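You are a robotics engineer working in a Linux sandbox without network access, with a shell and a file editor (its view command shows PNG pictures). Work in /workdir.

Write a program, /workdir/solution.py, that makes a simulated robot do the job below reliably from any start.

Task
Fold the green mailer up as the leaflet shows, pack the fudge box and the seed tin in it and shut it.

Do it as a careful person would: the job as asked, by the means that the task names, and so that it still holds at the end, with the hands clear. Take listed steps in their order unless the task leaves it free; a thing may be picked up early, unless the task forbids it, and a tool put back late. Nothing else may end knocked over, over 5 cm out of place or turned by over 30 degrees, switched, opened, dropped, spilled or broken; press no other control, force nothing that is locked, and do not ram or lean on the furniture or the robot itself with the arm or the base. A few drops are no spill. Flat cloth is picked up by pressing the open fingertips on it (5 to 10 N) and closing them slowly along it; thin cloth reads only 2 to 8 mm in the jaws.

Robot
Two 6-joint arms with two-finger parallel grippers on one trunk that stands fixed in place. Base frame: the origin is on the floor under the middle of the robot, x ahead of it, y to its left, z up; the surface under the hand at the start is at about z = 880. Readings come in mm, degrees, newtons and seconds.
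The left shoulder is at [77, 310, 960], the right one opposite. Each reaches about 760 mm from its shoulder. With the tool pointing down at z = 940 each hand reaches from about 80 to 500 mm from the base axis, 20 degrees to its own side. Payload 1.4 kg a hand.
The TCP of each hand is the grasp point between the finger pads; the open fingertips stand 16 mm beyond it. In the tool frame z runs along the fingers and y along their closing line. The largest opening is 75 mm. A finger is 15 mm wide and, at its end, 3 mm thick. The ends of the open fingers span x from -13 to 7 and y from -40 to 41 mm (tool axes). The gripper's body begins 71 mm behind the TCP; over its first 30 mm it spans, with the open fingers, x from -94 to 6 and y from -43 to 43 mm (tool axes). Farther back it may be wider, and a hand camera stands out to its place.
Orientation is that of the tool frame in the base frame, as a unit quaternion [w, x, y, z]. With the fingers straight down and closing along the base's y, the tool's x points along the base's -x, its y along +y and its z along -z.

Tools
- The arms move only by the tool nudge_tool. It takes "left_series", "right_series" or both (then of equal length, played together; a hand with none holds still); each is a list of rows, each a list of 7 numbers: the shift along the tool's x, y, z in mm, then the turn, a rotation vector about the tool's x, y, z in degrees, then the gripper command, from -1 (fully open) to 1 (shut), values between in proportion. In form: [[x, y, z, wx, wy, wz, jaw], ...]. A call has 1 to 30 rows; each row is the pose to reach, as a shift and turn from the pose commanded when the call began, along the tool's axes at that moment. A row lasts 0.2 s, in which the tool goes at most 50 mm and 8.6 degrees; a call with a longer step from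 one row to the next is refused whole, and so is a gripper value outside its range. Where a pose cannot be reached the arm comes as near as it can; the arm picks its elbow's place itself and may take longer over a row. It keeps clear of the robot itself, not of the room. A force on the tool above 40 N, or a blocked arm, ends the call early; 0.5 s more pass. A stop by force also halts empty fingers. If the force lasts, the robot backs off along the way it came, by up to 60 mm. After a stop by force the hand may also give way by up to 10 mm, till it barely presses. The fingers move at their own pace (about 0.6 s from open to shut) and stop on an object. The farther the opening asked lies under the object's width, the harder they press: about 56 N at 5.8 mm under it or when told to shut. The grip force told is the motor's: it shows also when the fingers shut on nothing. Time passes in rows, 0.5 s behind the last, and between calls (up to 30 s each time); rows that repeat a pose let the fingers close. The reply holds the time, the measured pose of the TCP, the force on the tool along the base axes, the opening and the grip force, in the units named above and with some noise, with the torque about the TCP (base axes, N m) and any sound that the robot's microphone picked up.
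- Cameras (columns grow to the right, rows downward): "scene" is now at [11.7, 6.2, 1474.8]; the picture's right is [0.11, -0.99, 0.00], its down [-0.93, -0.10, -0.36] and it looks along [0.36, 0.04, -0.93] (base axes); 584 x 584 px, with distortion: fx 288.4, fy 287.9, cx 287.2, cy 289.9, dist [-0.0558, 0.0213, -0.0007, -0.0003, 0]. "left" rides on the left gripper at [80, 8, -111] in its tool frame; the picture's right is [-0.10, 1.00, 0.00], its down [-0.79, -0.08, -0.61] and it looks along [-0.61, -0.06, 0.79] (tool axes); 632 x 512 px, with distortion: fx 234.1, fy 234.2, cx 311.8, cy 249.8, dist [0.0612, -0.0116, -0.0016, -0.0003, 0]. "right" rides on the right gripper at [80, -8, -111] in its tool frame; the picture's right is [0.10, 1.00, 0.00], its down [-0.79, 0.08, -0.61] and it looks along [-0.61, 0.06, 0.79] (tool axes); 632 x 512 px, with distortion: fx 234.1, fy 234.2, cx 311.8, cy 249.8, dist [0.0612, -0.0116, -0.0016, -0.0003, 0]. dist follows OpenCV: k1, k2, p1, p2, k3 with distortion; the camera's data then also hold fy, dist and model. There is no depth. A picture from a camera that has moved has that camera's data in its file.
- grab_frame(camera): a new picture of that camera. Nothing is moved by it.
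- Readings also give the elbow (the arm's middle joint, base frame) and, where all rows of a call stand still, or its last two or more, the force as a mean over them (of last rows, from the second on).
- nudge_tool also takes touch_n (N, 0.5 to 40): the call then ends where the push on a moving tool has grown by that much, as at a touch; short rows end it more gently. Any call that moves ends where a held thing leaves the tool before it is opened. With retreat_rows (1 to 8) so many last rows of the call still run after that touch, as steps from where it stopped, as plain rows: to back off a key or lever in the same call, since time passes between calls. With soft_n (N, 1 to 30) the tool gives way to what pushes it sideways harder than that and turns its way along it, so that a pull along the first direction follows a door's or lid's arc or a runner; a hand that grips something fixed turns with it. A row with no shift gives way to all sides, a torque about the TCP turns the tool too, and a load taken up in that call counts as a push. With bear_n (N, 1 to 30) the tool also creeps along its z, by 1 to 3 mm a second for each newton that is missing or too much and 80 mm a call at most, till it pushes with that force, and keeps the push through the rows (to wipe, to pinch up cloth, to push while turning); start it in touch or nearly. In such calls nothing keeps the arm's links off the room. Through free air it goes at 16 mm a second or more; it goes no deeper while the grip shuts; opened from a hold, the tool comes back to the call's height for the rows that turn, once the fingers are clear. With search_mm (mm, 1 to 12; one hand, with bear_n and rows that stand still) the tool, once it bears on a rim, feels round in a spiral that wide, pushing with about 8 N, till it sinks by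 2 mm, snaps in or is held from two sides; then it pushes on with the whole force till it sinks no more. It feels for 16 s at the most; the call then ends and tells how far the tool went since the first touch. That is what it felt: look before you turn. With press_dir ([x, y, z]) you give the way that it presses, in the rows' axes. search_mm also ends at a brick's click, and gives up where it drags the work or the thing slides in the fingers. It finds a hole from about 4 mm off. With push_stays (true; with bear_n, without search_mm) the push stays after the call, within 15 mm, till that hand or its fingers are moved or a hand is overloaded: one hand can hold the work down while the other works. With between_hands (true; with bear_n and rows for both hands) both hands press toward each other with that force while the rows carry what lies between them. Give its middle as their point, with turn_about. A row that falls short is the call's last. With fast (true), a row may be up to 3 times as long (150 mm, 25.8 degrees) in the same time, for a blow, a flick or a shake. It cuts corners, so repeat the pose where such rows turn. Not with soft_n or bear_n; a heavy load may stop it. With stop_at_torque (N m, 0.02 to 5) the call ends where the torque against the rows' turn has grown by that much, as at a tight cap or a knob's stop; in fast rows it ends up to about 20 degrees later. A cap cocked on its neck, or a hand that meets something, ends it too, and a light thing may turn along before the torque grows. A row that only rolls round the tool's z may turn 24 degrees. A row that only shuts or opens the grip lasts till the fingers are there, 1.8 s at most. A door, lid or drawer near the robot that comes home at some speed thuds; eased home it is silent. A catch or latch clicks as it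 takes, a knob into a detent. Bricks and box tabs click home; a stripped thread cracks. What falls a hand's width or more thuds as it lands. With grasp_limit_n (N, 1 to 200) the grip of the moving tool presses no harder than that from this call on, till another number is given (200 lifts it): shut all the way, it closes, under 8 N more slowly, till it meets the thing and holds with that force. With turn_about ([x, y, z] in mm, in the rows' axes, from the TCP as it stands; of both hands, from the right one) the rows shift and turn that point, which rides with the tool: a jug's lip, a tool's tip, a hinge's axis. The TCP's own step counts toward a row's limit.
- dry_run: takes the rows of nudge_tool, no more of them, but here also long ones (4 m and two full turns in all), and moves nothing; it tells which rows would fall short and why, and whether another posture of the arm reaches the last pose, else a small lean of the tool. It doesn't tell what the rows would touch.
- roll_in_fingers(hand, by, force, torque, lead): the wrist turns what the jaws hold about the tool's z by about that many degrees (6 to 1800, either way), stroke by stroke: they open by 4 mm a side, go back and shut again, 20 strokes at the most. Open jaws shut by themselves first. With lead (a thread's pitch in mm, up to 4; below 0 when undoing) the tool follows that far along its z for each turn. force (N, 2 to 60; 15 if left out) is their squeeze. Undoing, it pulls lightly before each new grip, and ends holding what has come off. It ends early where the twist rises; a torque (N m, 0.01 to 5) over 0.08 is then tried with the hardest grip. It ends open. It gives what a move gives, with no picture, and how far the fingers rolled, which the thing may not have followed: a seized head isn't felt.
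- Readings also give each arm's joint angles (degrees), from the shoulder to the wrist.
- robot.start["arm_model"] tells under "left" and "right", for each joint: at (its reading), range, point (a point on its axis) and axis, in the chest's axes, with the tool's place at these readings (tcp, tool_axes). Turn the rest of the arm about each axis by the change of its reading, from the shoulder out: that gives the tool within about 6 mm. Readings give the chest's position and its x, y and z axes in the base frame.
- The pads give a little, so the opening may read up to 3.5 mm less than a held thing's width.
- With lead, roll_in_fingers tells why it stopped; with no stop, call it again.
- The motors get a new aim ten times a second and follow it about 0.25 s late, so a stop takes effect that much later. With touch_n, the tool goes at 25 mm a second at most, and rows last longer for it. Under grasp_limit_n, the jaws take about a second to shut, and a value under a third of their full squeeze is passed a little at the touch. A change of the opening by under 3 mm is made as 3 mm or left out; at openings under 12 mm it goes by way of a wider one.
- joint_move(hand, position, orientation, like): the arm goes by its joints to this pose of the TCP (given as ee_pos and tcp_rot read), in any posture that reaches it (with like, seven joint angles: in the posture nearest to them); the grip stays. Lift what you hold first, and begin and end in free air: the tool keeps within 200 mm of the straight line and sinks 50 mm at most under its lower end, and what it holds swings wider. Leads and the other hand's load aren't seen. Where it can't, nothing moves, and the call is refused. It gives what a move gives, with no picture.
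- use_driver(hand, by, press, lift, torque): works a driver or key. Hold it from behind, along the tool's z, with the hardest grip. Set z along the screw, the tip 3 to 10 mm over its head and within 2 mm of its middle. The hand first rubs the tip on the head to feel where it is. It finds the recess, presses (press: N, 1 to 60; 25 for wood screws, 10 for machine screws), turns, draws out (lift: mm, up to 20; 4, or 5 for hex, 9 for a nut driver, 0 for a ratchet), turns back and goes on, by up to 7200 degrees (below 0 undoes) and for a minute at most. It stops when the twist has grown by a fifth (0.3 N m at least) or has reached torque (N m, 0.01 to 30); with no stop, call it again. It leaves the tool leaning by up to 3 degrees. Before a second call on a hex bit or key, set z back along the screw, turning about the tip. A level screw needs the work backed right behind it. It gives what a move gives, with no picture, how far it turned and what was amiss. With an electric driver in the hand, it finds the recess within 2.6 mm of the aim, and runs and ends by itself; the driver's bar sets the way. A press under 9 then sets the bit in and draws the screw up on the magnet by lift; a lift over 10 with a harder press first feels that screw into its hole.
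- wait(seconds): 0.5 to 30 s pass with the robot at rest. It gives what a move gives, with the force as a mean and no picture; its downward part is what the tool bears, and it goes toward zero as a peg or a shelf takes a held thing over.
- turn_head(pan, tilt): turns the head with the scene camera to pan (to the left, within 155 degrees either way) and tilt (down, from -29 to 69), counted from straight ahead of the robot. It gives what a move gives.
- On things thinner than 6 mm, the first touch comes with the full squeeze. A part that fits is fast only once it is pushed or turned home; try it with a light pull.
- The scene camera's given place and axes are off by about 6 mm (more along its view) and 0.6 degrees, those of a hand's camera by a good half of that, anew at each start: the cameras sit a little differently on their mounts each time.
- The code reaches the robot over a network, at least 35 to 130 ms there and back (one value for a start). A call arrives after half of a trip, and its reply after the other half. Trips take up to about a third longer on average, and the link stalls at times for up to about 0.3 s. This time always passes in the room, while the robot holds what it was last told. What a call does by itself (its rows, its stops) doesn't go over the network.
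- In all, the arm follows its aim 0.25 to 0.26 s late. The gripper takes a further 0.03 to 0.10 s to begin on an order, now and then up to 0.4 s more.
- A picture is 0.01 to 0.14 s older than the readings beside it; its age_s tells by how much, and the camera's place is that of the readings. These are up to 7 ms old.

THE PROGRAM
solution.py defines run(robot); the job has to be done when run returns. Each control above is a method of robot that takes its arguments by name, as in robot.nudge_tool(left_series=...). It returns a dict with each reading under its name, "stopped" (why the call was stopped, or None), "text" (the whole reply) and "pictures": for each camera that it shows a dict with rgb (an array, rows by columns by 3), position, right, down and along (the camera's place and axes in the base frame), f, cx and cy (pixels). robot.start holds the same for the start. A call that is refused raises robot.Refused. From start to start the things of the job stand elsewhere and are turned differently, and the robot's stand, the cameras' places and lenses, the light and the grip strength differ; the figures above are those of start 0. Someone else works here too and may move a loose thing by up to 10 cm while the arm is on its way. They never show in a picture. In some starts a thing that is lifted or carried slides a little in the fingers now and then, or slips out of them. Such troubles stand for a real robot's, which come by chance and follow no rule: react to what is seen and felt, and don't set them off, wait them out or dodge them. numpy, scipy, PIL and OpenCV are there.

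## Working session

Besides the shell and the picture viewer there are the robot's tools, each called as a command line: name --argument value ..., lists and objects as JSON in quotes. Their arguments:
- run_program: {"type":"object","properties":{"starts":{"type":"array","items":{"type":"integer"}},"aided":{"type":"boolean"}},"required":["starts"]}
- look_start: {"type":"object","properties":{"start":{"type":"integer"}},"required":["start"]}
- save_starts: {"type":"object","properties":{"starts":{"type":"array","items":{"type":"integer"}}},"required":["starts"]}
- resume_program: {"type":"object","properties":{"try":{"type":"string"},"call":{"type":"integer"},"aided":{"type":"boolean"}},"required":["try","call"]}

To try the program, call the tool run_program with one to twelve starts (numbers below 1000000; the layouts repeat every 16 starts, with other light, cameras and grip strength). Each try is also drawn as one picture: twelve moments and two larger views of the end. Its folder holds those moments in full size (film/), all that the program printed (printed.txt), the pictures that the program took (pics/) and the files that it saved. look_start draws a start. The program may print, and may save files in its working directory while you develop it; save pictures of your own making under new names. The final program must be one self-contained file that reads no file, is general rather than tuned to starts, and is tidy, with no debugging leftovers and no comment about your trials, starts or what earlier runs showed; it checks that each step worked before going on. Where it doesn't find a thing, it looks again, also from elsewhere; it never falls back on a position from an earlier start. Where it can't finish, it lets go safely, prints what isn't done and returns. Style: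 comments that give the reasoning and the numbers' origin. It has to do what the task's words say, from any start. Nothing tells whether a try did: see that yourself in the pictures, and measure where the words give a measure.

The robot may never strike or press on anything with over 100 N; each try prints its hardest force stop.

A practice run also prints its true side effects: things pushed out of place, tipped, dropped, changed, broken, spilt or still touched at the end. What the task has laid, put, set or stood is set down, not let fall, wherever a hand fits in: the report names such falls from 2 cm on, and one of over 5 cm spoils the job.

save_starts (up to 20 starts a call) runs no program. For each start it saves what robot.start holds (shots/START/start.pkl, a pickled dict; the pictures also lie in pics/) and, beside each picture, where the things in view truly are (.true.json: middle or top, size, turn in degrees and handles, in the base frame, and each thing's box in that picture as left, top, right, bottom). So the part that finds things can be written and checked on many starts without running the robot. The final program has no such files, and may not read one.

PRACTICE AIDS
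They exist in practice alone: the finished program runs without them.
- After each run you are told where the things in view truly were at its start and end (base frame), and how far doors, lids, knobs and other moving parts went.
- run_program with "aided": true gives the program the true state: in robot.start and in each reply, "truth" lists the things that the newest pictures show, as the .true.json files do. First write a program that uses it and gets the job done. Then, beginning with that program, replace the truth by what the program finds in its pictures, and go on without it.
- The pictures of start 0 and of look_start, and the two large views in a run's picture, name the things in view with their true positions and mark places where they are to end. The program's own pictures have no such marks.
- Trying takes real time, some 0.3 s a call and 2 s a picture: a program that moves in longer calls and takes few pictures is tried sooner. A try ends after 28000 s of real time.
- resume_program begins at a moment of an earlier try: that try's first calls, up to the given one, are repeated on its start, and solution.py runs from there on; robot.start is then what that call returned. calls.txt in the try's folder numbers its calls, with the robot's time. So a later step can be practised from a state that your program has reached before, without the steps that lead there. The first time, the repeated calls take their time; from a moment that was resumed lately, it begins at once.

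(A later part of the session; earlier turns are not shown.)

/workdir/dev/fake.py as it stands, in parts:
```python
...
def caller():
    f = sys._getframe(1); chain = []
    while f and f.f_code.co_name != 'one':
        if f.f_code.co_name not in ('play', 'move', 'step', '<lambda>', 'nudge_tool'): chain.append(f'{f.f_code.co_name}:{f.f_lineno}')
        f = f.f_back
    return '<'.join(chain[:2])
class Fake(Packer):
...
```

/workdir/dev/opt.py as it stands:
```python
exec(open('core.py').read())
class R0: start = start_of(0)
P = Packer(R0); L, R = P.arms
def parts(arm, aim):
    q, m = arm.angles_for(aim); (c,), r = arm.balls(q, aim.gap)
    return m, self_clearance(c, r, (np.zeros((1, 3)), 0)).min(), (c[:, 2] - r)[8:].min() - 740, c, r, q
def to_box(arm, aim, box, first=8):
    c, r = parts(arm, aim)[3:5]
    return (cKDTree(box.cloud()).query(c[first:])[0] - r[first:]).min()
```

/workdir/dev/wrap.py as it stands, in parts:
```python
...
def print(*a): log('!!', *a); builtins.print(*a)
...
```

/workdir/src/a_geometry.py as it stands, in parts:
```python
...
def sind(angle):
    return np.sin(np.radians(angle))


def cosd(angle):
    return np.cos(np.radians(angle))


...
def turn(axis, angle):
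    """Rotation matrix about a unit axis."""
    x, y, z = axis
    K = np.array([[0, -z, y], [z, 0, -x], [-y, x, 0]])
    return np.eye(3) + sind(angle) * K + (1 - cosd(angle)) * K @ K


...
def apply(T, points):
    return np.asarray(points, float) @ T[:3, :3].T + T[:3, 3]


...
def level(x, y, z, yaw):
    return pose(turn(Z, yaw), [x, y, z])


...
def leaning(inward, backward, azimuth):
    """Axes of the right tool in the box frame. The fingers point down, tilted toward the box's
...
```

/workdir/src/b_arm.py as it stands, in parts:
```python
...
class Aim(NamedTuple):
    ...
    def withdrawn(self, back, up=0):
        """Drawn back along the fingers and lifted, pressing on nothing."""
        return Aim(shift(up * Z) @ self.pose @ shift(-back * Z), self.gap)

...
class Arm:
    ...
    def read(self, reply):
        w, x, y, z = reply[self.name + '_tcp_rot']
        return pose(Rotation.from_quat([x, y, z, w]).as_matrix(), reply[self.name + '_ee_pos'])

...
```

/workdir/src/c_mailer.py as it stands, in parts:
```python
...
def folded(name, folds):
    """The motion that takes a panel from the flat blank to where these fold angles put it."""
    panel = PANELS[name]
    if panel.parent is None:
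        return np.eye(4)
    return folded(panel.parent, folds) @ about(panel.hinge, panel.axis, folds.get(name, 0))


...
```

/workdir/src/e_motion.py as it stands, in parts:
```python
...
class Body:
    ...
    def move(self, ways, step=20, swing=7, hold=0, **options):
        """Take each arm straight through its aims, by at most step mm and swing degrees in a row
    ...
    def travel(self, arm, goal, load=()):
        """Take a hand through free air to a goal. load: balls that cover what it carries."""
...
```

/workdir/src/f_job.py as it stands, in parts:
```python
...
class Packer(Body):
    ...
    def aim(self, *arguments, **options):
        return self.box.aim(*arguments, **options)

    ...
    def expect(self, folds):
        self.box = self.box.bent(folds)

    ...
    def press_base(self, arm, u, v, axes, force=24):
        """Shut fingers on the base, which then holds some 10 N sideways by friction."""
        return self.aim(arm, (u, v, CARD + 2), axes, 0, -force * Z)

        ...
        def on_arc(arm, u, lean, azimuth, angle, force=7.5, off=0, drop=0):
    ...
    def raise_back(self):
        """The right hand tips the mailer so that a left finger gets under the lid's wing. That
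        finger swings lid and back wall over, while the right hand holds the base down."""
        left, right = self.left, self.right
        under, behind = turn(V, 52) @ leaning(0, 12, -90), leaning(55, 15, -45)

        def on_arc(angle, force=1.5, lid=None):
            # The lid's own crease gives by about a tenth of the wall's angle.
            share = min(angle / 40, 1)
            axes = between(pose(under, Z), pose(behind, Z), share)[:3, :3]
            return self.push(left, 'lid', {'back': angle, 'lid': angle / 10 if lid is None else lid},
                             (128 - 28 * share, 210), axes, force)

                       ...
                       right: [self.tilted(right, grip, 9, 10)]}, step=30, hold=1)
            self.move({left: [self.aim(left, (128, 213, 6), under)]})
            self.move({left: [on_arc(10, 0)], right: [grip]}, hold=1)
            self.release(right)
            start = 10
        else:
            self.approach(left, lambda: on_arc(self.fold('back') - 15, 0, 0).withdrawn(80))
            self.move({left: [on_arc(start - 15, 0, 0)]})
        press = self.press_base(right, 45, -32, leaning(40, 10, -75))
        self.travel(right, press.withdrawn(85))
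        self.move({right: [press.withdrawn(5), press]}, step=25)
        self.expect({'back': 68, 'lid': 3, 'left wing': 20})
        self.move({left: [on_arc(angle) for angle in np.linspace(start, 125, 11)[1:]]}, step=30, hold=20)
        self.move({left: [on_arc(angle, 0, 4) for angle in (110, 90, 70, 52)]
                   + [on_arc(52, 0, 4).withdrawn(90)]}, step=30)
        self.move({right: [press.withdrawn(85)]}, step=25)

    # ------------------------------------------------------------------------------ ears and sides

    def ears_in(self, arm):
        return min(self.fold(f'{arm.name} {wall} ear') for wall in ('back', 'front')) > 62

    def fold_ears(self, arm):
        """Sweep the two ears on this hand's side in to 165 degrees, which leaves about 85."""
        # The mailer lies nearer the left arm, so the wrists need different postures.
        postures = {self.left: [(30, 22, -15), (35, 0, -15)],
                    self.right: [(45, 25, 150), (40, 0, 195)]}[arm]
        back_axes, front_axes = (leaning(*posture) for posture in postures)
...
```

```bash
cd /workdir; grep -l "arc 138" runs/*/log.txt runs/*/printed.txt 2>/dev/null; f=$(grep -l "arc 138" runs/*/log.txt runs/*/printed.txt 2>/dev/null | head -1); cut -c1-330 $f; g=$(grep -l "arc 62" runs/*/log.txt runs/*/printed.txt 2>/dev/null | tail -1); echo $g; cut -c1-330 $g
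```

```text
runs/024_start0/log.txt
runs/025_start0/log.txt
[156 207.5] hold l:[-100.1  156.2  104.4] d[0.1 0.6 2.4] F[ 1 -2  0] w0.0 r:[182.9 -31.3  -7. ] d[ 28.   -3.8 -22.5] F[ 6 -1 31] w0.0 M[349, 113, 742] -89.0 0 BW=35.6 FW=83.2 LLW=17.8 RBE=1.2 RFE=-0.7 RIW=0.5
[158 208.8] arc 80 l:[-98.7  82.8 133.5] d[-0.7  1.1  3.2] F[-2  5 -2] w0.0 M[349, 113, 742] -89.0 0 BW=35.6 LFE=-0.8 LLW=17.8 RBE=1.2 RFE=-0.7 RIW=0.5
[159 209.8] arc 100 l:[-98.7  31.  131. ] d[-1.6  0.6  1.6] F[-2  4 -1] w0.0 M[349, 113, 742] -89.0 0 BW=35.6 LFE=-0.8 LLW=17.8 RBE=1.2 RFE=-0.7 RIW=0.5
[160 211.0] arc 120 l:[-99.6 -14.9 110.9] d[-1.5  0.4  0. ] F[ 1 -2  0] w0.0 M[349, 113, 742] -89.0 0 BW=35.6 FW=83.2 LFE=-0.8 RBE=1.1 RFE=-0.7 RIW=0.5
[161 211.8] arc 130 l:[-100.4  -33.3   95. ] d[-1.1 -0.5 -0.6] F[1 0 0] w0.0 M[349, 113, 742] -89.0 0 BW=35.6 FW=83.2 LFE=-0.8 RBE=1.1 RFE=-0.7 RIW=0.5
   gaps arm/plate/joint [294.  50.  34.]
[162 212.6] arc 138 l:[-100.2  -46.3   79.5] d[-1.6 -0.5 -0.9] F[0 0 2] w0.0 M[349, 113, 742] -89.0 0 BW=35.6 FW=83.2 LFE=-0.8 RBE=1.1 RFE=-0.7 RIW=0.5
[164 217.3] held l:[-100.1  -46.6   79.4] d[-1.7 -0.2 -0.8] F[ 1 -1  1] w0.0 r:[182.6 -31.   -6.9] d[ 28.3  -4.1 -22.7] F[ 6 -1 31] w0.0 M[349, 113, 742] -89.0 0 BW=35.6 FW=83.2 LFE=-0.8 RBE=1.1 RFE=-0.7 RIW=0.5
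[165 219.5] back l:[-101.8  114.4  127.8] d[1.8 0.1 2.4] F[ 1 -4  1] w0.0 M[349, 113, 742] -89.0 0 BW=35.6 LLW=17.8 RBE=1.1 RFE=-0.7 RIW=0.5
runs/022_start0/log.txt
[135 179.8] hold l:[-126.9  209.6   30.7] d[-0.8  0.3  1.3] F[ 1 -4  1] w30.1 r:[ 34.8 -59.9  -3.2] d[  9.4  -6.8 -14.6] F[ 2 -3 27] w34.7 M[349, 118, 741] -87.0 0 BW=6.5 FW=83.4 LFE=-0.8 LLW=9.8 LOW=0.3 L=2.5 RBE=1.2 RFE=-0.7 ROW=0.7
[137 181.3] arc 15 l:[-116.2  196.9   62.9] d[ 3.3 -3.4  8.9] F[-4  6 -5] w30.3 M[349, 118, 742] -87.0 0 BW=10.9 FW=83.4 LFE=-0.8 LLW=27.2 LOW=0.3 L=6.1 RBE=1.2 RFE=-0.7 ROW=0.7
[138 182.5] arc 28 l:[-116.4  173.1   93.5] d[ 3.7 -5.   9.1] F[-1  5 -5] w30.3 M[349, 118, 742] -87.0 0 BW=24.6 FW=83.4 LFE=-0.8 LLW=29.7 LOW=0.3 L=9.4 RBE=1.2 RFE=-0.7 ROW=0.7
[139 183.7] arc 40 l:[-117.2  146.   115. ] d[ 4.4 -3.7  7.1] F[ 0  0 -3] w30.3 M[349, 118, 742] -87.0 0 BW=38.7 FW=83.4 LFE=-0.8 LLW=32.5 LOW=0.3 L=9.4 RBE=1.2 RFE=-0.7 ROW=0.7
[140 184.9] arc 52 l:[-117.4  116.7  129.6] d[ 4.5 -5.   5.2] F[-2  4 -2] w30.3 M[349, 118, 742] -87.0 0 BW=51.5 FW=83.4 LFE=-0.8 LLW=36.9 LOW=0.3 L=9.3 RBE=1.2 RFE=-0.7 ROW=0.7
[141 185.9] arc 62 l:[-117.5   88.8  136.1] d[ 4.5 -4.5  3.7] F[-3  5 -1] w30.3 M[349, 118, 742] -87.0 0 BW=63.3 FW=83.4 LFE=-0.8 LLW=38.8 LOW=0.3 L=8.9 RFE=-0.7 ROW=0.7
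[142 186.9] pinched l:[-123.2   98.4  134.6] d[3.5 0.9 3.9] F[ 3 -4  0] w2.0 M[352, 115, 742] -89.0 0 BW=70.3 FW=83.3 LFE=-0.8 LLW=27.3 LOW=0.3 L=10.2 RFE=-0.7 ROW=0.5
[144 188.2] drive 80 l:[-123.    68.1  139.2] d[ 5.1 -5.9  3.6] F[-1  7 -3] w2.0 r:[ 35.4 -58.6  -3. ] d[  8.8  -8.1 -14.8] F[ 2 -1 29] w34.7 M[352, 115, 743] -89.0 1 BW=85.4 FW=83.3 LFE=-0.8 LLW=28.6 LOW=0.3 L=2.6 RFE=-0.7 ROW=0.5 RWT=1.1
[145 189.4] drive 100 l:[-126.8   40.1  135.9] d[ 10.  -13.    2.1] F[-4  6  1] w2.2 r:[ 34.6 -61.1  -2.6] d[  9.6  -5.6 -15.2] F[ 2 -2 29] w34.7 M[348, 117, 743] -87.0 1 BW=95.6 FW=83.3 LFE=-0.8 LLW=28.0 LOW=0.4 L=-1.6 RFE=-0.7 ROW=0.5 RWT=1.1
[146 190.4] drive 120 l:[-128.5   24.8  129.8] d[  7.7 -19.4  -4.5] F[-4  7 -1] w2.2 r:[ 34.3 -61.7  -3.1] d[  9.9  -5.1 -14.7] F[ 2 -1 30] w34.7 M[347, 118, 741] -86.0 0 BW=103.1 FW=83.3 LFE=-0.8 LLW=26.6 LOW=0.3 L=-4.5 RBE=1.2 RFE=-0.7 ROW=0.5
   >> ['the right forearm leant on something, up to 6 N']
[147 191.4] drive 138 l:[-128.8   24.1  127.3] d[  4.7 -31.4 -16.8] F[ 0  6 12] w2.2 r:[ 34.4 -61.1  -3.2] d[  9.9  -5.7 -14.6] F[ 2 -2 27] w34.9 M[347, 118, 741] -86.0 0 BW=100.4 FW=83.3 LFE=-0.8 LLW=26.0 LOW=0.3 L=0.8 RFE=-0.7 ROW=0.5 RWT=1.1
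```

```bash
cd /workdir; cut -c1-300 runs/025_start0/log.txt; cut -c1-250 dev/old/e20.py; cut -c1-300 runs/023_start0/log.txt | tail -12
```

```text
[167 222.2] under l:[-110.4  191.1   60.2] d[0.4 0.3 2.9] F[-4  7 -3] w0.0 M[349, 113, 742] -89.0 0 BW=36.5 FW=83.2 LLW=19.5 RBE=1.1 RFE=-0.7 RIW=0.5
[168 223.4] arc 55 l:[-99.9 143.6 111.9] d[ 1.1 -0.   3.9] F[-4  5 -2] w0.0 M[349, 113, 749] -89.0 3 BW=55.3 LLW=23.9 L=0.9 RBE=1.0 RFE=-0.7 RIW=0.5 ROW=1.9 RWT=1.1
[169 224.6] arc 80 l:[-99.5  87.7 134.6] d[-0.  -3.   2.2] F[-2  5 -2] w0.0 M[349, 113, 751] -89.0 4 BW=81.6 LLW=22.0 L=2.7 RBE=-0.5 RFE=-0.7 RIW=0.5 ROW=1.9 RWT=1.8
[170 225.6] arc 100 l:[-101.    36.3  131.2] d[ 0.8 -3.7  2.1] F[-2  6 -2] w0.0 M[349, 113, 747] -89.0 3 LFE=-0.8 LLW=21.8 L=4.4 RBE=-0.9 RFE=-0.7 RIW=0.5 RLW=1.2 ROW=1.9 RWT=0.6
[171 226.6] arc 120 l:[-100.3   -9.8  111.2] d[-0.5 -3.9  0.7] F[-2  4 -2] w0.0 M[349, 113, 742] -89.0 0 LFE=-0.8 LLW=19.6 LOW=0.6 L=5.2 RBE=-0.9 RFE=-0.7 RIW=0.5 RLW=1.2
[172 227.4] arc 130 l:[-100.2  -28.9   95.5] d[-0.9 -4.1 -0.1] F[-1  2  3] w0.0 M[349, 113, 742] -89.0 0 LFE=-0.8 LLW=19.5 L=5.2 RBE=-0.9 RFE=-0.7 RIW=0.5 RLW=1.2
   gaps arm/plate/joint [291.  48.  34.]
[173 228.2] arc 138 l:[-99.9 -42.   81.4] d[-1.4 -4.1 -1.7] F[-2  2  5] w0.0 M[349, 113, 742] -89.0 0 LBE=-1.9 LFE=-0.8 LLW=19.5 L=13.0 RBE=-2.1 RFE=-0.7 RIW=0.5 RLW=1.2
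[175 232.8] held l:[-100.   -42.4   81.3] d[-1.3 -3.7 -1.6] F[0 1 3] w0.0 r:[180.4 -27.5  -7. ] d[ 28.5  -4.6 -22.6] F[ 7 -1 30] w0.0 M[349, 113, 742] -89.0 0 LBE=-5.8 LFE=-0.8 LLW=19.5 L=11.0 RBE=-5.8 RFE=-0.7 RIW=0.5 RLW=1.2
[176 236.1] back l:[-99.9 146.4 112.3] d[-0.1  0.1  1.1] F[ 1 -6  1] w0.0 M[349, 113, 742] -89.0 0 BW=76.1 LBE=-0.9 LLW=19.3 L=1.2 RBE=-0.9 RFE=-0.7 RIW=0.5 RLW=1.2

def run(robot):
    b = Bot(robot); M = mailer(b); L = lambda *a, **k: P('left', M, *a, **k); R = lambda *a, **k: P('right', M, *a, **k)
    def ear(sg, th, r=45, off=7, F=0., z=32):
        d = np.array([-cosd(th), -sg * sind(th), 0]); n = np.array([-sind(th), sg * cosd(th), 0]); t = np.clip(th / 110, 0, 1)
        o = (50, 10, -110) if sg < 0 else (55 - 10 * t, 25 * t, -60 - 50 * t)
        return L(np.array([-105, sg * 70, z]) + r * d + off * n, o, -F * n)
    b.go(left=[L([-190, 146, 112], (55, 15, -45)), ear(1, -25, 85), ear(1, -25)], step=30); b.say('behind', M, ['left'])
    for th in (45, 90, 120, 145):
        b.go(left=[ear(1, t, F=1) for t in range(th - 30, th + 1, 15)], step=30); b.say(f'back ear {th}', M, ['left'])
    b.snap('left'); b.call('wait', seconds=1.5); b.say('held', M, ['left'])
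    b.go(left=[ear(1, t) for t in (130, 110, 90, 70, 50)], step=30); b.say('released', M, ['left'])
    b.go(left=[L([-190, 0, 40], (50, 10, -110)), ear(-1, -20, 90), ear(-1, -20)], step=30); b.say('in front', M, ['left'])
    for th in (45, 90, 120, 145):
        b.go(left=[ear(-1, t, F=1) for t in range(th - 30, th + 1, 15)], step=30); b.say(f'front ear {th}', M, ['left'])
    b.snap('left'); b.call('wait', seconds=1.5); b.say('held', M, ['left'])
    b.go(left=[ear(-1, t) for t in (130, 110, 90, 70, 50)] + [L([-190, -20, 80], (50, 10, -110))], step=30); b.say('released', M, ['left']); b.snap('left')
[146 190.6] drive 95 -15 l:[-128.3   67.6  138. ] d[ 12.9 -19.7   4.3] F[-5  0  0] w2.2 r:[ 25.8 -65.3  -3. ] d[  9.1  -8.  -14.8] F[ 2  0 26] w34.9 M[352, 115, 742] -89.0 0 BW=86.0 FW=83.3 LFE=-0.8 LLW=30.5 LOW=0.4 L=-4.3 RFE=-0.7 ROW=0.5
[-0.29, -0.38, 0.37] [-4.5  1.2  5.2]
[147 191.6] drive 100 -30 l:[-128.3   82.5  137.2] d[  9.7 -30.9   0. ] F[-5  0  4] w2.2 r:[ 25.8 -65.3  -3. ] d[  9.1  -8.  -14.8] F[ 1 -2 27] w34.9 M[352, 115, 741] -89.0 0 BW=80.3 FW=83.3 LFE=-0.8 LLW=29.3 LOW=0.4 L=-5.1 RFE=-0.7 ROW=0.5
[-0.01, -0.52, 0.22] [-4.9 -1.8  8.6]
[148 192.6] drive 120 -50 l:[-128.8   73.6  134.2] d[  4.5 -42.9 -11. ] F[-7  6 14] w2.2 r:[ 25.7 -65.3  -3. ] d[  9.2  -8.  -14.8] F[ 1 -1 28] w34.9 M[352, 115, 741] -89.0 0 BW=81.3 FW=83.3 LFE=-0.8 LLW=29.0 LOW=0.4 L=-1.8 RFE=-0.7 ROW=0.5
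[0.09, -0.44, 0.3] [-5.1 -5.3 10.6]
[149 193.5] drive 138 -65 l:[-130.    65.1  127.7] d[ -0.  -51.9 -22.3] F[-8  6 21] w2.2 r:[ 25.7 -65.3  -3. ] d[  9.2  -8.  -14.8] F[ 2 -1 28] w34.9 M[352, 115, 741] -89.0 0 BW=80.0 FW=83.3 LFE=-0.8 LLW=28.2 LOW=0.4 L=6.5 RFE=-0.7 ROW=0.5
[-0.09, -0.51, 0.37] [-4.7 -8.3 12.3]
[151 198.2] held l:[-129.9   64.9  127.6] d[ -0.1 -51.7 -22.2] F[-7  4 21] w2.2 M[352, 115, 741] -89.0 0 BW=80.0 FW=83.3 LFE=-0.8 LLW=28.2 LOW=0.4 L=6.6 RFE=-0.7 ROW=0.5 RWT=1.1
[152 200.2] back l:[-128.5  104.3  134.8] d[ 8.8 -7.6  7.3] F[-3  0 -1] w2.0 M[352, 115, 742] -89.0 0 BW=69.6 FW=83.3 LFE=-0.8 LLW=28.4 LOW=0.4 L=-0.5 RFE=-0.7 ROW=0.5 RWT=1.1
[153 202.0] open l:[-121.7   98.2  139. ] d[ 2.  -1.5  3.1] F[-1  2  1] w75.0 M[352, 115, 741] -89.0 0 BW=59.6 FW=83.3 LFE=-0.8 LLW=23.4 LOW=0.4 L=1.1 RFE=-0.7 ROW=0.5 RWT=1.1
```

```bash
cd /workdir/dev; export OMP_NUM_THREADS=1 OPENBLAS_NUM_THREADS=1; python3 - <<'E'
p='/workdir/src/f_job.py'; s=open(p).read()
s=s.replace("under, behind = turn(V, 52) @ leaning(0, 12, -90), leaning(55, 15, -45)","under, behind = leaning(45, 45, -60), leaning(52, 30, -30)")
a=s.index("        press = self.press_base(right, 45, -32"); b=s.index("    # ------------------------------------------------------------------------------ ears and sides")
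s=s[:a]+'''        self.expect({'back': 68, 'lid': 3, 'left wing': 20})
        # At first the finger would lift the base, so that is held. Later the lid sweeps over the
        # base, and holding the side panel next to it is enough.
        for u, top, rest, hold in ((45, 78, 33, 0), (178, 130, 52, 20))[int(start > 25):]:
            press = self.press_base(right, u, -32, leaning(30, 10, -105))
            self.travel(right, press.withdrawn(0, 75))
            self.move({right: [press.withdrawn(0, 4), press]}, step=25)
            self.move({left: [on_arc(angle) for angle in np.linspace(start, top, 9)[1:]]},
                      step=30, hold=hold)
            self.move({left: [on_arc(angle, 0, 3) for angle in np.linspace(top, rest, 5)[1:]]},
                      step=30)
            self.move({right: [press.withdrawn(0, 75)]}, step=30)
            start = rest
        self.move({left: [left.aim.withdrawn(90)]}, step=30)

'''+s[b:]
open(p,'w').write(s)
E
time python3 fake.py -v 0 1
```

```text
#### 0 t=228 cpu=13
   travel:165<park:44 {'ljoint': 7}
  raise the front wall t=35
   site [355. 130.] -90
  raise the back wall t=82
   site [390. 130.] -90
  fold the left ears in t=111
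  fold the right ears in t=144
  lock the right side t=186
   site [385.  55.] -90
  lock the left side t=220
   FAILED Trouble('the fudge box is not in the hand') ['<lambda>:579', 'pack:452', 'check_grip:436']
#### 1 t=229 cpu=12
   travel:165<park:44 {'ljoint': 7}
   travel:165<watch:51 {'ljoint': 3}
  raise the front wall t=36
   site [355. 130.] -90
  raise the back wall t=83
   site [390. 150.] -90
  fold the left ears in t=112
  fold the right ears in t=145
  lock the right side t=186
   site [385.  65.] -90
  lock the left side t=221
   FAILED Trouble('the fudge box is not in the hand') ['<lambda>:579', 'pack:452', 'check_grip:436']
real	0m13.260s
user	0m24.940s
sys	0m0.155s
```

```bash
cd /workdir/dev; export OMP_NUM_THREADS=1 OPENBLAS_NUM_THREADS=1; sed -i "s/chain.append(f'{f.f_code.co_name}:{f.f_lineno}')\n//; s/return '<'.join(chain\[:2\])/return '<'.join(chain[:3])/" fake.py; time python3 fake.py $(seq 0 15)
```

```text
#### 0 t=292 cpu=17
   site [355. 130.] -90
   site [390. 130.] -90
   site [385.  55.] -90
   FAILED Trouble('the left hand cannot reach') ['fold_lid_edges:513', 'move:130', 'command_for:129']
#### 1 t=291 cpu=15
   site [355. 130.] -90
   site [390. 150.] -90
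   site [385.  65.] -90
   FAILED Trouble('the left hand cannot reach') ['fold_lid_edges:513', 'move:130', 'command_for:129']
#### 2 t=18 cpu=1
   FAILED Trouble('the right hand cannot reach') ['raise_front:225', 'move:130', 'command_for:129']
#### 3 t=34 cpu=3
   FAILED Trouble('there is no room on the table') ['raise_back:246', 'free_site:42', 'free_site:155']
#### 4 t=3 cpu=0
   FAILED Trouble('it is out of reach') ['raise_front:213', 'choose:96']
#### 5 t=4 cpu=1
   FAILED Trouble('it is out of reach') ['raise_front:213', 'choose:96']
#### 6 t=292 cpu=15
   raise_front:217 {'rtable': 0}
   raise_front:227 {'rtable': 0}
   site [355. 130.] -90
   site [390. 130.] -90
   site [385.  55.] -90
   FAILED Trouble('the left hand cannot reach') ['fold_lid_edges:513', 'move:130', 'command_for:129']
#### 7 t=294 cpu=15
   site [345. 160.] -85
   site [380. 130.] -90
   site [385.  55.] -90
   FAILED Trouble('the left hand cannot reach') ['fold_lid_edges:513', 'move:130', 'command_for:129']
#### 8 t=29 cpu=1
   raise_front:217 {'rtable': 1}
   travel:165<approach:35<raise_front:219 {'lplate': -7}
   raise_front:221 {'lplate': -2}
   raise_front:227 {'rtable': 1}
   FAILED Trouble('the left hand cannot reach') ['watch:51', 'travel:157', 'command_for:129']
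#### 9 t=2 cpu=0
   FAILED Trouble('it is out of reach') ['raise_front:213', 'choose:96']
#### 10 t=292 cpu=16
   travel:165<approach:35<raise_front:219 {'rplate': -4}
   raise_front:221 {'rplate': 1}
   site [345. 140.] -90
   raise_back:268 {'rplate': 0}
   raise_back:268 {'rplate': 0}
   site [390. 150.] -90
   site [385.  55.] -90
   FAILED Trouble('the left hand cannot reach') ['fold_lid_edges:513', 'move:130', 'command_for:129']
#### 11 t=291 cpu=16
   travel:165<approach:35<raise_front:219 {'lplate': -4}
   raise_front:221 {'lplate': -6}
   travel:165<watch:51 {'ljoint': 0}
   site [355. 130.] -90
   site [390. 130.] -90
   site [385.  55.] -90
   FAILED Trouble('the left hand cannot reach') ['fold_lid_edges:513', 'move:130', 'command_for:129']
#### 12 t=290 cpu=15
   site [355. 130.] -90
   site [390. 130.] -90
   site [385.  55.] -90
   FAILED Trouble('the left hand cannot reach') ['fold_lid_edges:513', 'move:130', 'command_for:129']
#### 13 t=293 cpu=15
   travel:165<watch:51 {'ljoint': 0}
   site [355. 150.] -90
   site [390. 150.] -90
   site [385.  55.] -90
   FAILED Trouble('the left hand cannot reach') ['fold_lid_edges:513', 'move:130', 'command_for:129']
#### 14 t=292 cpu=16
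   site [355. 130.] -90
   site [390. 130.] -90
   site [385.  55.] -90
   FAILED Trouble('the left hand cannot reach') ['fold_lid_edges:513', 'move:130', 'command_for:129']
#### 15 t=293 cpu=15
   travel:165<approach:35<raise_front:219 {'rplate': 1}
   site [355. 130.] -90
   site [390. 130.] -90
   site [385.  55.] -90
   FAILED Trouble('the left hand cannot reach') ['fold_lid_edges:513', 'move:130', 'command_for:129']
real	1m20.749s
user	2m39.583s
sys	0m0.232s
```

```bash
cd /workdir/dev; export OMP_NUM_THREADS=1 OPENBLAS_NUM_THREADS=1; cat > o3.py <<'E'
exec(open('opt.py').read())
from multiprocessing import Pool
import sys
LAY = {0:(352,92,-76),1:(369,151,-92),2:(428,110,-31),3:(331,84,-59),4:(484,166,-62),5:(310,138,-79),6:(430,118,-112),7:(334,149,-77),8:(329,183,-98),10:(365,118,-105),11:(336,166,-106),12:(440,82,-68),13:(466,216,-88),14:(367,2,-93),15:(346,95,-83)}
def on_arc(arm, u, lean, azimuth, angle, force=7.5, off=0, drop=0):
    radius = np.interp(angle, [40, 80], [64.5, 53]); gap = np.interp(angle, [70, 110], [OPEN, 22])
    pad = apply(folded('front', {'front': angle}), (u, -66.5 - radius, 0))
    tip = pad + [0, gap / 2 - off, gap / 2 * sind(6) + 6 * sind(lean) - drop]
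    toward = [0, sind(max(angle, 90)), cosd(max(angle, 90))]
    return P.aim(arm, tip, turn(U, 6) @ leaning(lean, 0, azimuth), gap, force * np.array(toward))
def one(st):
    P.box = Box(level(*LAY[st][:2], 740, LAY[st][2]), {}); out = [f'## {st} {LAY[st]}']
    F = {}; H = {}
    for arm in (L, R):
        for u, lean, az in product((25, 45, 65), (0, 15, 28, 40), (0, 180)):
            ps = [parts(arm, on_arc(arm, u, lean, az, *a)) for a in ((0, 0, 9, -45), (0, 0, 6, 5), (60,), (100,), (130,), (155,))]
            w = np.min([p[:3] for p in ps], 0)
            if w.min() > -5: F[arm.name[0], u, lean, az] = (w, ps)
        for u, v, lu, lv, az in product((-10, 20, 45), (30, 55), (25, 45), (-35, -15, 5), range(-180, 180, 45)):
            aim = P.press_base(arm, u, v, leaning(lu, lv, az)); p = parts(arm, aim); w = np.minimum(p[:3], parts(arm, aim.withdrawn(0, 45))[:3])
            if w.min() > 3: H[arm.name[0], u, v, lu, lv, az] = (w, p)
    res = {}
    for f, (wf, ps) in F.items():
        c = np.vstack([p[3] for p in ps]); r = np.concatenate([p[4] for p in ps])
        for h, (wh, p) in H.items():
            if h[0] == f[0]: continue
            room = (np.linalg.norm(c[:, None] - p[3], axis=2) - r[:, None] - p[4]).min() - 38
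            res[f, h] = min(room, wf.min(), wh.min())
    out.append(str({f: int(w.min()) for f, (w, _) in F.items()}))
    for k in sorted(res, key=lambda k: -(min(res[k], 10) - 0.1 * abs(k[0][1] + k[1][1])))[:4]: out.append(f'   {k} {res[k]:.0f}')
    return out, res
if __name__ == '__main__':
    with Pool(2) as pool: r = pool.map(one, LAY)
    for o, _ in r: print('\n'.join(o))
    pickle.dump(dict(zip(LAY, [x[1] for x in r])), open('o3.pkl', 'wb'))
E
time python3 o3.py | sed "s/'//g; s/, /,/g"
```

```text
## 0 (352,92,-76)
{(l,25,0,180): 0,(l,25,15,180): -4,(l,45,0,180): -3,(r,25,0,180): -1,(r,25,15,180): 5,(r,25,28,180): 10,(r,25,40,0): -4,(r,25,40,180): 15,(r,45,0,180): 3,(r,45,15,180): 10,(r,45,28,0): -2,(r,45,28,180): 15,(r,45,40,0): 0,(r,45,40,180): 19,(r,65,0,180): 8,(r,65,15,0): -3,(r,65,15,180): 15,(r,65,28,0): 0,(r,65,28,180): 20,(r,65,40,0): 3,(r,65,40,180): 24}
   ((r,25,28,180),(l,-10,30,25,-35,-135)) 11
   ((r,25,28,180),(l,-10,30,45,-15,-135)) 11
   ((r,25,28,180),(l,-10,30,45,5,-90)) 11
   ((r,25,28,180),(l,-10,55,25,-35,-180)) 10
## 1 (369,151,-92)
{(l,25,0,0): 8,(l,25,0,180): 15,(l,25,15,0): 19,(l,25,15,180): 14,(l,25,28,0): 20,(l,25,28,180): 15,(l,25,40,0): 7,(l,25,40,180): 17,(l,45,0,0): 13,(l,45,0,180): 15,(l,45,15,0): 19,(l,45,15,180): 15,(l,45,28,0): 22,(l,45,28,180): 16,(l,45,40,0): 7,(l,45,40,180): 17,(l,65,0,0): 17,(l,65,0,180): 16,(l,65,15,0): 20,(l,65,15,180): 15,(l,65,28,0): 24,(l,65,28,180): 16,(l,65,40,0): 7,(l,65,40,180): 18,(r,25,15,180): 11,(r,25,28,180): 11,(r,25,40,180): 12,(r,45,0,180): 2,(r,45,15,180): 10,(r,45,28,180): 10,(r,45,40,180): 11,(r,65,0,180): 11,(r,65,15,180): 10,(r,65,28,180): 10,(r,65,40,180): 11}
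   ((r,25,15,180),(l,-10,55,45,-15,-135)) 11
   ((r,25,15,180),(l,-10,55,45,5,-90)) 11
   ((r,25,28,180),(l,-10,30,45,-15,-135)) 11
   ((r,25,28,180),(l,-10,30,45,5,-90)) 11
## 2 (428,110,-31)
{(l,25,0,180): 32,(l,25,15,180): 42,(l,25,28,180): 25,(l,25,40,180): 20,(l,45,0,180): 35,(l,45,15,180): 25,(l,45,28,180): 8,(l,45,40,180): 4,(l,65,0,180): 35,(l,65,15,180): 8,(r,25,0,0): -1,(r,25,0,180): 12,(r,25,15,180): 2,(r,45,0,180): 10,(r,45,15,180): -1,(r,65,0,180): 7}
   ((r,25,0,180),(l,-10,55,25,-35,-135)) 13
   ((r,25,0,180),(l,-10,55,25,-35,-180)) 8
   ((r,45,0,180),(l,-10,55,25,-35,-135)) 10
   ((r,45,0,180),(l,-10,55,45,-15,-135)) 10
## 3 (331,84,-59)
{(r,25,15,0): 5,(r,25,28,0): 18,(r,25,28,180): 8,(r,25,40,0): 7,(r,25,40,180): 21,(r,45,0,0): -2,(r,45,15,0): 15,(r,45,15,180): 4,(r,45,28,0): 22,(r,45,28,180): 18,(r,45,40,0): 6,(r,45,40,180): 28,(r,65,0,0): 7,(r,65,0,180): 0,(r,65,15,0): 20,(r,65,15,180): 14,(r,65,28,0): 25,(r,65,28,180): 28,(r,65,40,0): 6,(r,65,40,180): 27}
   ((r,25,28,0),(l,-10,30,25,-35,-135)) 18
   ((r,25,28,0),(l,-10,30,25,-15,-90)) 15
   ((r,25,28,0),(l,-10,30,45,-15,-135)) 19
   ((r,25,28,0),(l,-10,30,45,5,-135)) 12
## 4 (484,166,-62)
{(l,25,0,180): 41,(l,25,15,180): 54,(l,25,28,180): 42,(l,25,40,180): 28,(l,45,0,180): 43,(l,45,15,180): 50,(l,45,28,180): 38,(l,45,40,180): 28,(l,65,0,180): 45,(l,65,15,180): 46,(l,65,28,180): 34,(l,65,40,0): -4,(l,65,40,180): 26}
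## 5 (310,138,-79)
{}
## 6 (430,118,-112)
{(l,25,0,0): 32,(l,25,0,180): 34,(l,25,15,0): 39,(l,25,15,180): 26,(l,25,28,0): 30,(l,25,28,180): 18,(l,25,40,0): 5,(l,25,40,180): 8,(l,45,0,0): 35,(l,45,0,180): 30,(l,45,15,0): 42,(l,45,15,180): 22,(l,45,28,0): 29,(l,45,28,180): 14,(l,45,40,0): 5,(l,45,40,180): 3,(l,65,0,0): 38,(l,65,0,180): 27,(l,65,15,0): 45,(l,65,15,180): 19,(l,65,28,0): 29,(l,65,28,180): 10,(l,65,40,0): 5,(l,65,40,180): 0,(r,25,15,180): 20,(r,25,28,180): 57,(r,25,40,180): 30,(r,45,15,180): 32,(r,45,28,180): 57,(r,45,40,180): 30,(r,65,0,180): 3,(r,65,15,180): 45,(r,65,28,180): 49,(r,65,40,180): 30}
   ((l,25,15,0),(r,-10,55,25,5,-90)) 12
   ((l,25,28,0),(r,-10,55,25,5,-90)) 17
   ((r,25,28,180),(l,-10,30,45,5,-90)) 10
   ((r,25,28,180),(l,-10,55,45,5,-135)) 11
## 7 (334,149,-77)
{(r,25,40,180): -3,(r,45,28,180): -3,(r,45,40,180): 0,(r,65,15,180): -2,(r,65,28,180): 0,(r,65,40,180): 5}
   ((r,65,40,180),(l,-10,30,25,-35,-180)) 5
   ((r,65,40,180),(l,-10,30,25,-35,-135)) 5
   ((r,65,40,180),(l,-10,30,25,-15,-135)) 5
   ((r,65,40,180),(l,-10,30,25,-15,-90)) 5
## 8 (329,183,-98)
{(l,25,28,0): -2,(l,25,40,0): 2,(l,45,28,0): 0,(l,45,40,0): 5,(l,65,15,0): -4,(l,65,28,0): 1,(l,65,40,0): 7}
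   ((l,65,40,0),(r,-10,30,25,-15,-45)) 8
   ((l,65,40,0),(r,-10,30,25,5,-135)) 8
   ((l,65,40,0),(r,-10,30,25,5,-90)) 8
   ((l,65,40,0),(r,-10,30,25,5,-45)) 8
## 10 (365,118,-105)
{(l,25,0,0): 20,(l,25,0,180): 11,(l,25,15,0): 26,(l,25,15,180): 18,(l,25,28,0): 30,(l,25,28,180): 25,(l,25,40,0): 6,(l,25,40,180): 22,(l,45,0,0): 24,(l,45,0,180): 16,(l,45,15,0): 27,(l,45,15,180): 23,(l,45,28,0): 30,(l,45,28,180): 26,(l,45,40,0): 6,(l,45,40,180): 17,(l,65,0,0): 26,(l,65,0,180): 21,(l,65,15,0): 29,(l,65,15,180): 26,(l,65,28,0): 30,(l,65,28,180): 22,(l,65,40,0): 6,(l,65,40,180): 10,(r,25,0,180): 5,(r,25,15,180): 7,(r,25,28,180): 3,(r,25,40,180): 2,(r,45,0,180): 7,(r,45,15,180): 2,(r,45,28,180): 0,(r,45,40,180): -2,(r,65,0,180): 2,(r,65,15,180): -2}
   ((l,25,15,0),(r,-10,30,45,5,-135)) 11
   ((l,25,15,0),(r,-10,55,45,5,-135)) 10
   ((l,25,28,0),(r,-10,30,25,-15,-90)) 20
   ((l,25,28,0),(r,-10,30,45,5,-135)) 11
## 11 (336,166,-106)
{(l,25,15,0): 2,(l,25,28,0): 12,(l,25,28,180): -1,(l,25,40,0): 7,(l,25,40,180): 3,(l,45,0,0): 0,(l,45,15,0): 8,(l,45,15,180): -4,(l,45,28,0): 18,(l,45,28,180): 3,(l,45,40,0): 7,(l,45,40,180): -1,(l,65,0,0): 5,(l,65,15,0): 13,(l,65,15,180): 1,(l,65,28,0): 23,(l,65,28,180): 7,(l,65,40,0): 7}
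   ((l,25,28,0),(r,-10,30,25,-15,-90)) 13
   ((l,25,28,0),(r,-10,55,25,5,-90)) 13
   ((l,25,28,0),(r,-10,30,45,5,135)) 9
   ((l,25,28,0),(r,-10,30,45,5,-135)) 9
## 12 (440,82,-68)
{(l,25,0,180): 40,(l,25,15,180): 55,(l,25,28,180): 41,(l,25,40,180): 28,(l,45,0,180): 42,(l,45,15,180): 50,(l,45,28,180): 37,(l,45,40,180): 26,(l,65,0,180): 45,(l,65,15,180): 45,(l,65,28,180): 33,(l,65,40,180): 23,(r,25,0,0): 7,(r,25,0,180): 11,(r,25,15,0): 12,(r,25,15,180): 28,(r,25,28,0): 16,(r,25,28,180): 40,(r,25,40,0): 6,(r,25,40,180): 27,(r,45,0,0): 9,(r,45,0,180): 17,(r,45,15,0): 15,(r,45,15,180): 33,(r,45,28,0): 19,(r,45,28,180): 43,(r,45,40,0): 6,(r,45,40,180): 27,(r,65,0,0): 12,(r,65,0,180): 22,(r,65,15,0): 18,(r,65,15,180): 36,(r,65,28,0): 22,(r,65,28,180): 40,(r,65,40,0): 6,(r,65,40,180): 27}
   ((r,25,15,0),(l,-10,30,45,-15,-135)) 13
   ((r,25,15,0),(l,-10,55,25,-15,-135)) 13
   ((r,25,15,0),(l,-10,55,45,-15,-135)) 13
   ((r,25,15,0),(l,-10,55,45,5,-135)) 13
## 13 (466,216,-88)
{(l,25,0,0): 21,(l,25,0,180): 44,(l,25,15,0): 29,(l,25,15,180): 37,(l,25,28,0): 30,(l,25,28,180): 31,(l,25,40,0): 6,(l,25,40,180): 23,(l,45,0,0): 24,(l,45,0,180): 41,(l,45,15,0): 32,(l,45,15,180): 34,(l,45,28,0): 30,(l,45,28,180): 27,(l,45,40,0): 6,(l,45,40,180): 19,(l,65,0,0): 27,(l,65,0,180): 38,(l,65,15,0): 35,(l,65,15,180): 31,(l,65,28,0): 30,(l,65,28,180): 23,(l,65,40,0): 6,(l,65,40,180): 14,(r,25,40,180): 10,(r,45,28,180): -4,(r,45,40,180): 19,(r,65,28,180): 4,(r,65,40,180): 28}
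   ((r,25,40,180),(l,-10,30,45,5,-90)) 11
   ((r,25,40,180),(l,-10,55,45,5,-135)) 11
   ((r,25,40,180),(l,-10,55,45,5,-90)) 8
   ((r,45,40,180),(l,-10,30,45,5,-135)) 11
## 14 (367,2,-93)
{(l,25,0,180): 12,(l,25,15,180): 12,(l,25,28,180): 13,(l,25,40,0): -4,(l,25,40,180): 16,(l,45,0,180): 13,(l,45,15,180): 13,(l,45,28,0): -3,(l,45,28,180): 14,(l,45,40,0): 0,(l,45,40,180): 17,(l,65,0,180): 14,(l,65,15,0): -4,(l,65,15,180): 14,(l,65,28,0): 1,(l,65,28,180): 15,(l,65,40,0): 5,(l,65,40,180): 18,(r,25,0,180): 11,(r,25,15,180): 9,(r,25,28,180): 9,(r,25,40,180): 10,(r,45,0,180): 10,(r,45,15,180): 9,(r,45,28,180): 8,(r,45,40,180): 9,(r,65,0,180): 10,(r,65,15,180): 8,(r,65,28,180): 7,(r,65,40,180): 9}
   ((l,25,15,180),(r,-10,30,45,5,-90)) 10
   ((l,25,15,180),(r,-10,55,45,-15,-135)) 13
   ((l,25,28,180),(r,-10,30,45,-15,-135)) 14
   ((l,25,28,180),(r,-10,30,45,5,-90)) 10
## 15 (346,95,-83)
{(r,25,28,180): -3,(r,25,40,180): 0,(r,45,0,180): -3,(r,45,15,180): -2,(r,45,28,180): 0,(r,45,40,180): 2,(r,65,0,180): 0,(r,65,15,180): 0,(r,65,28,180): 1,(r,65,40,180): 5}
   ((r,65,40,180),(l,-10,30,25,-35,-180)) 5
   ((r,65,40,180),(l,-10,30,25,-35,-135)) 5
   ((r,65,40,180),(l,-10,30,25,-15,-135)) 5
   ((r,65,40,180),(l,-10,30,25,-15,-90)) 5
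real	0m11.766s
user	0m21.605s
sys	0m0.090s
```

```bash
cd /workdir; grep -il "drag" dev/old/*.py runs/*/log.txt runs/*/printed.txt 2>/dev/null | head; for f in $(grep -il "drag" runs/*/log.txt runs/*/printed.txt 2>/dev/null | head -3); do echo $f; grep -i -B1 -A1 drag $f | cut -c1-260 | head -24; done
```

```text
dev/old/e4.py
runs/008_start0/log.txt
runs/006_start0/printed.txt
runs/006_start12/printed.txt
runs/006_start13/printed.txt
runs/006_start4/printed.txt
runs/008_start0/log.txt
[37 39.5s 37] dragged l:[-77.8  43.2  18.3] d[-2.2  1.8  1.7] F[ 0.5  1.  -2.3] w0.0 r:[79.8 43.7 20.6] d[ 0.2  1.3 -0.6] F[-0.2 -1.2 -1.9] w0.0
      M [414.0, 105.0, 742.0] -79.0 0 FW=1
runs/006_start0/printed.txt
      M [352.0, 92.0, 741.0] -76.0 0 
[5 8.0s 29] dragged l:[399.2 127.7 743.1] d[10.8  2.3 -4.6] F[-4.7  0.4  5.8] w75.0 r:[ 269.3 -379.7  964.1] d[ 0.7 -0.3 -0.1] F[ 1.  -0.7 -0.1] w75.0
      M [372.0, 107.0, 741.0] -77.0 0 
runs/006_start12/printed.txt
      M [440.0, 82.0, 741.0] -68.0 0 
[5 8.3s 31] dragged l:[412.2 117.6 742.7] d[-2.2 12.4 -5.1] F[-0.7 -2.4  9.3] w74.5 r:[ 269.1 -380.   962.2] d[ 0.9 -0.   1.8] F[ 1.   0.2 -1. ] w75.0
      M [433.0, 109.0, 741.0] -70.0 0 
```

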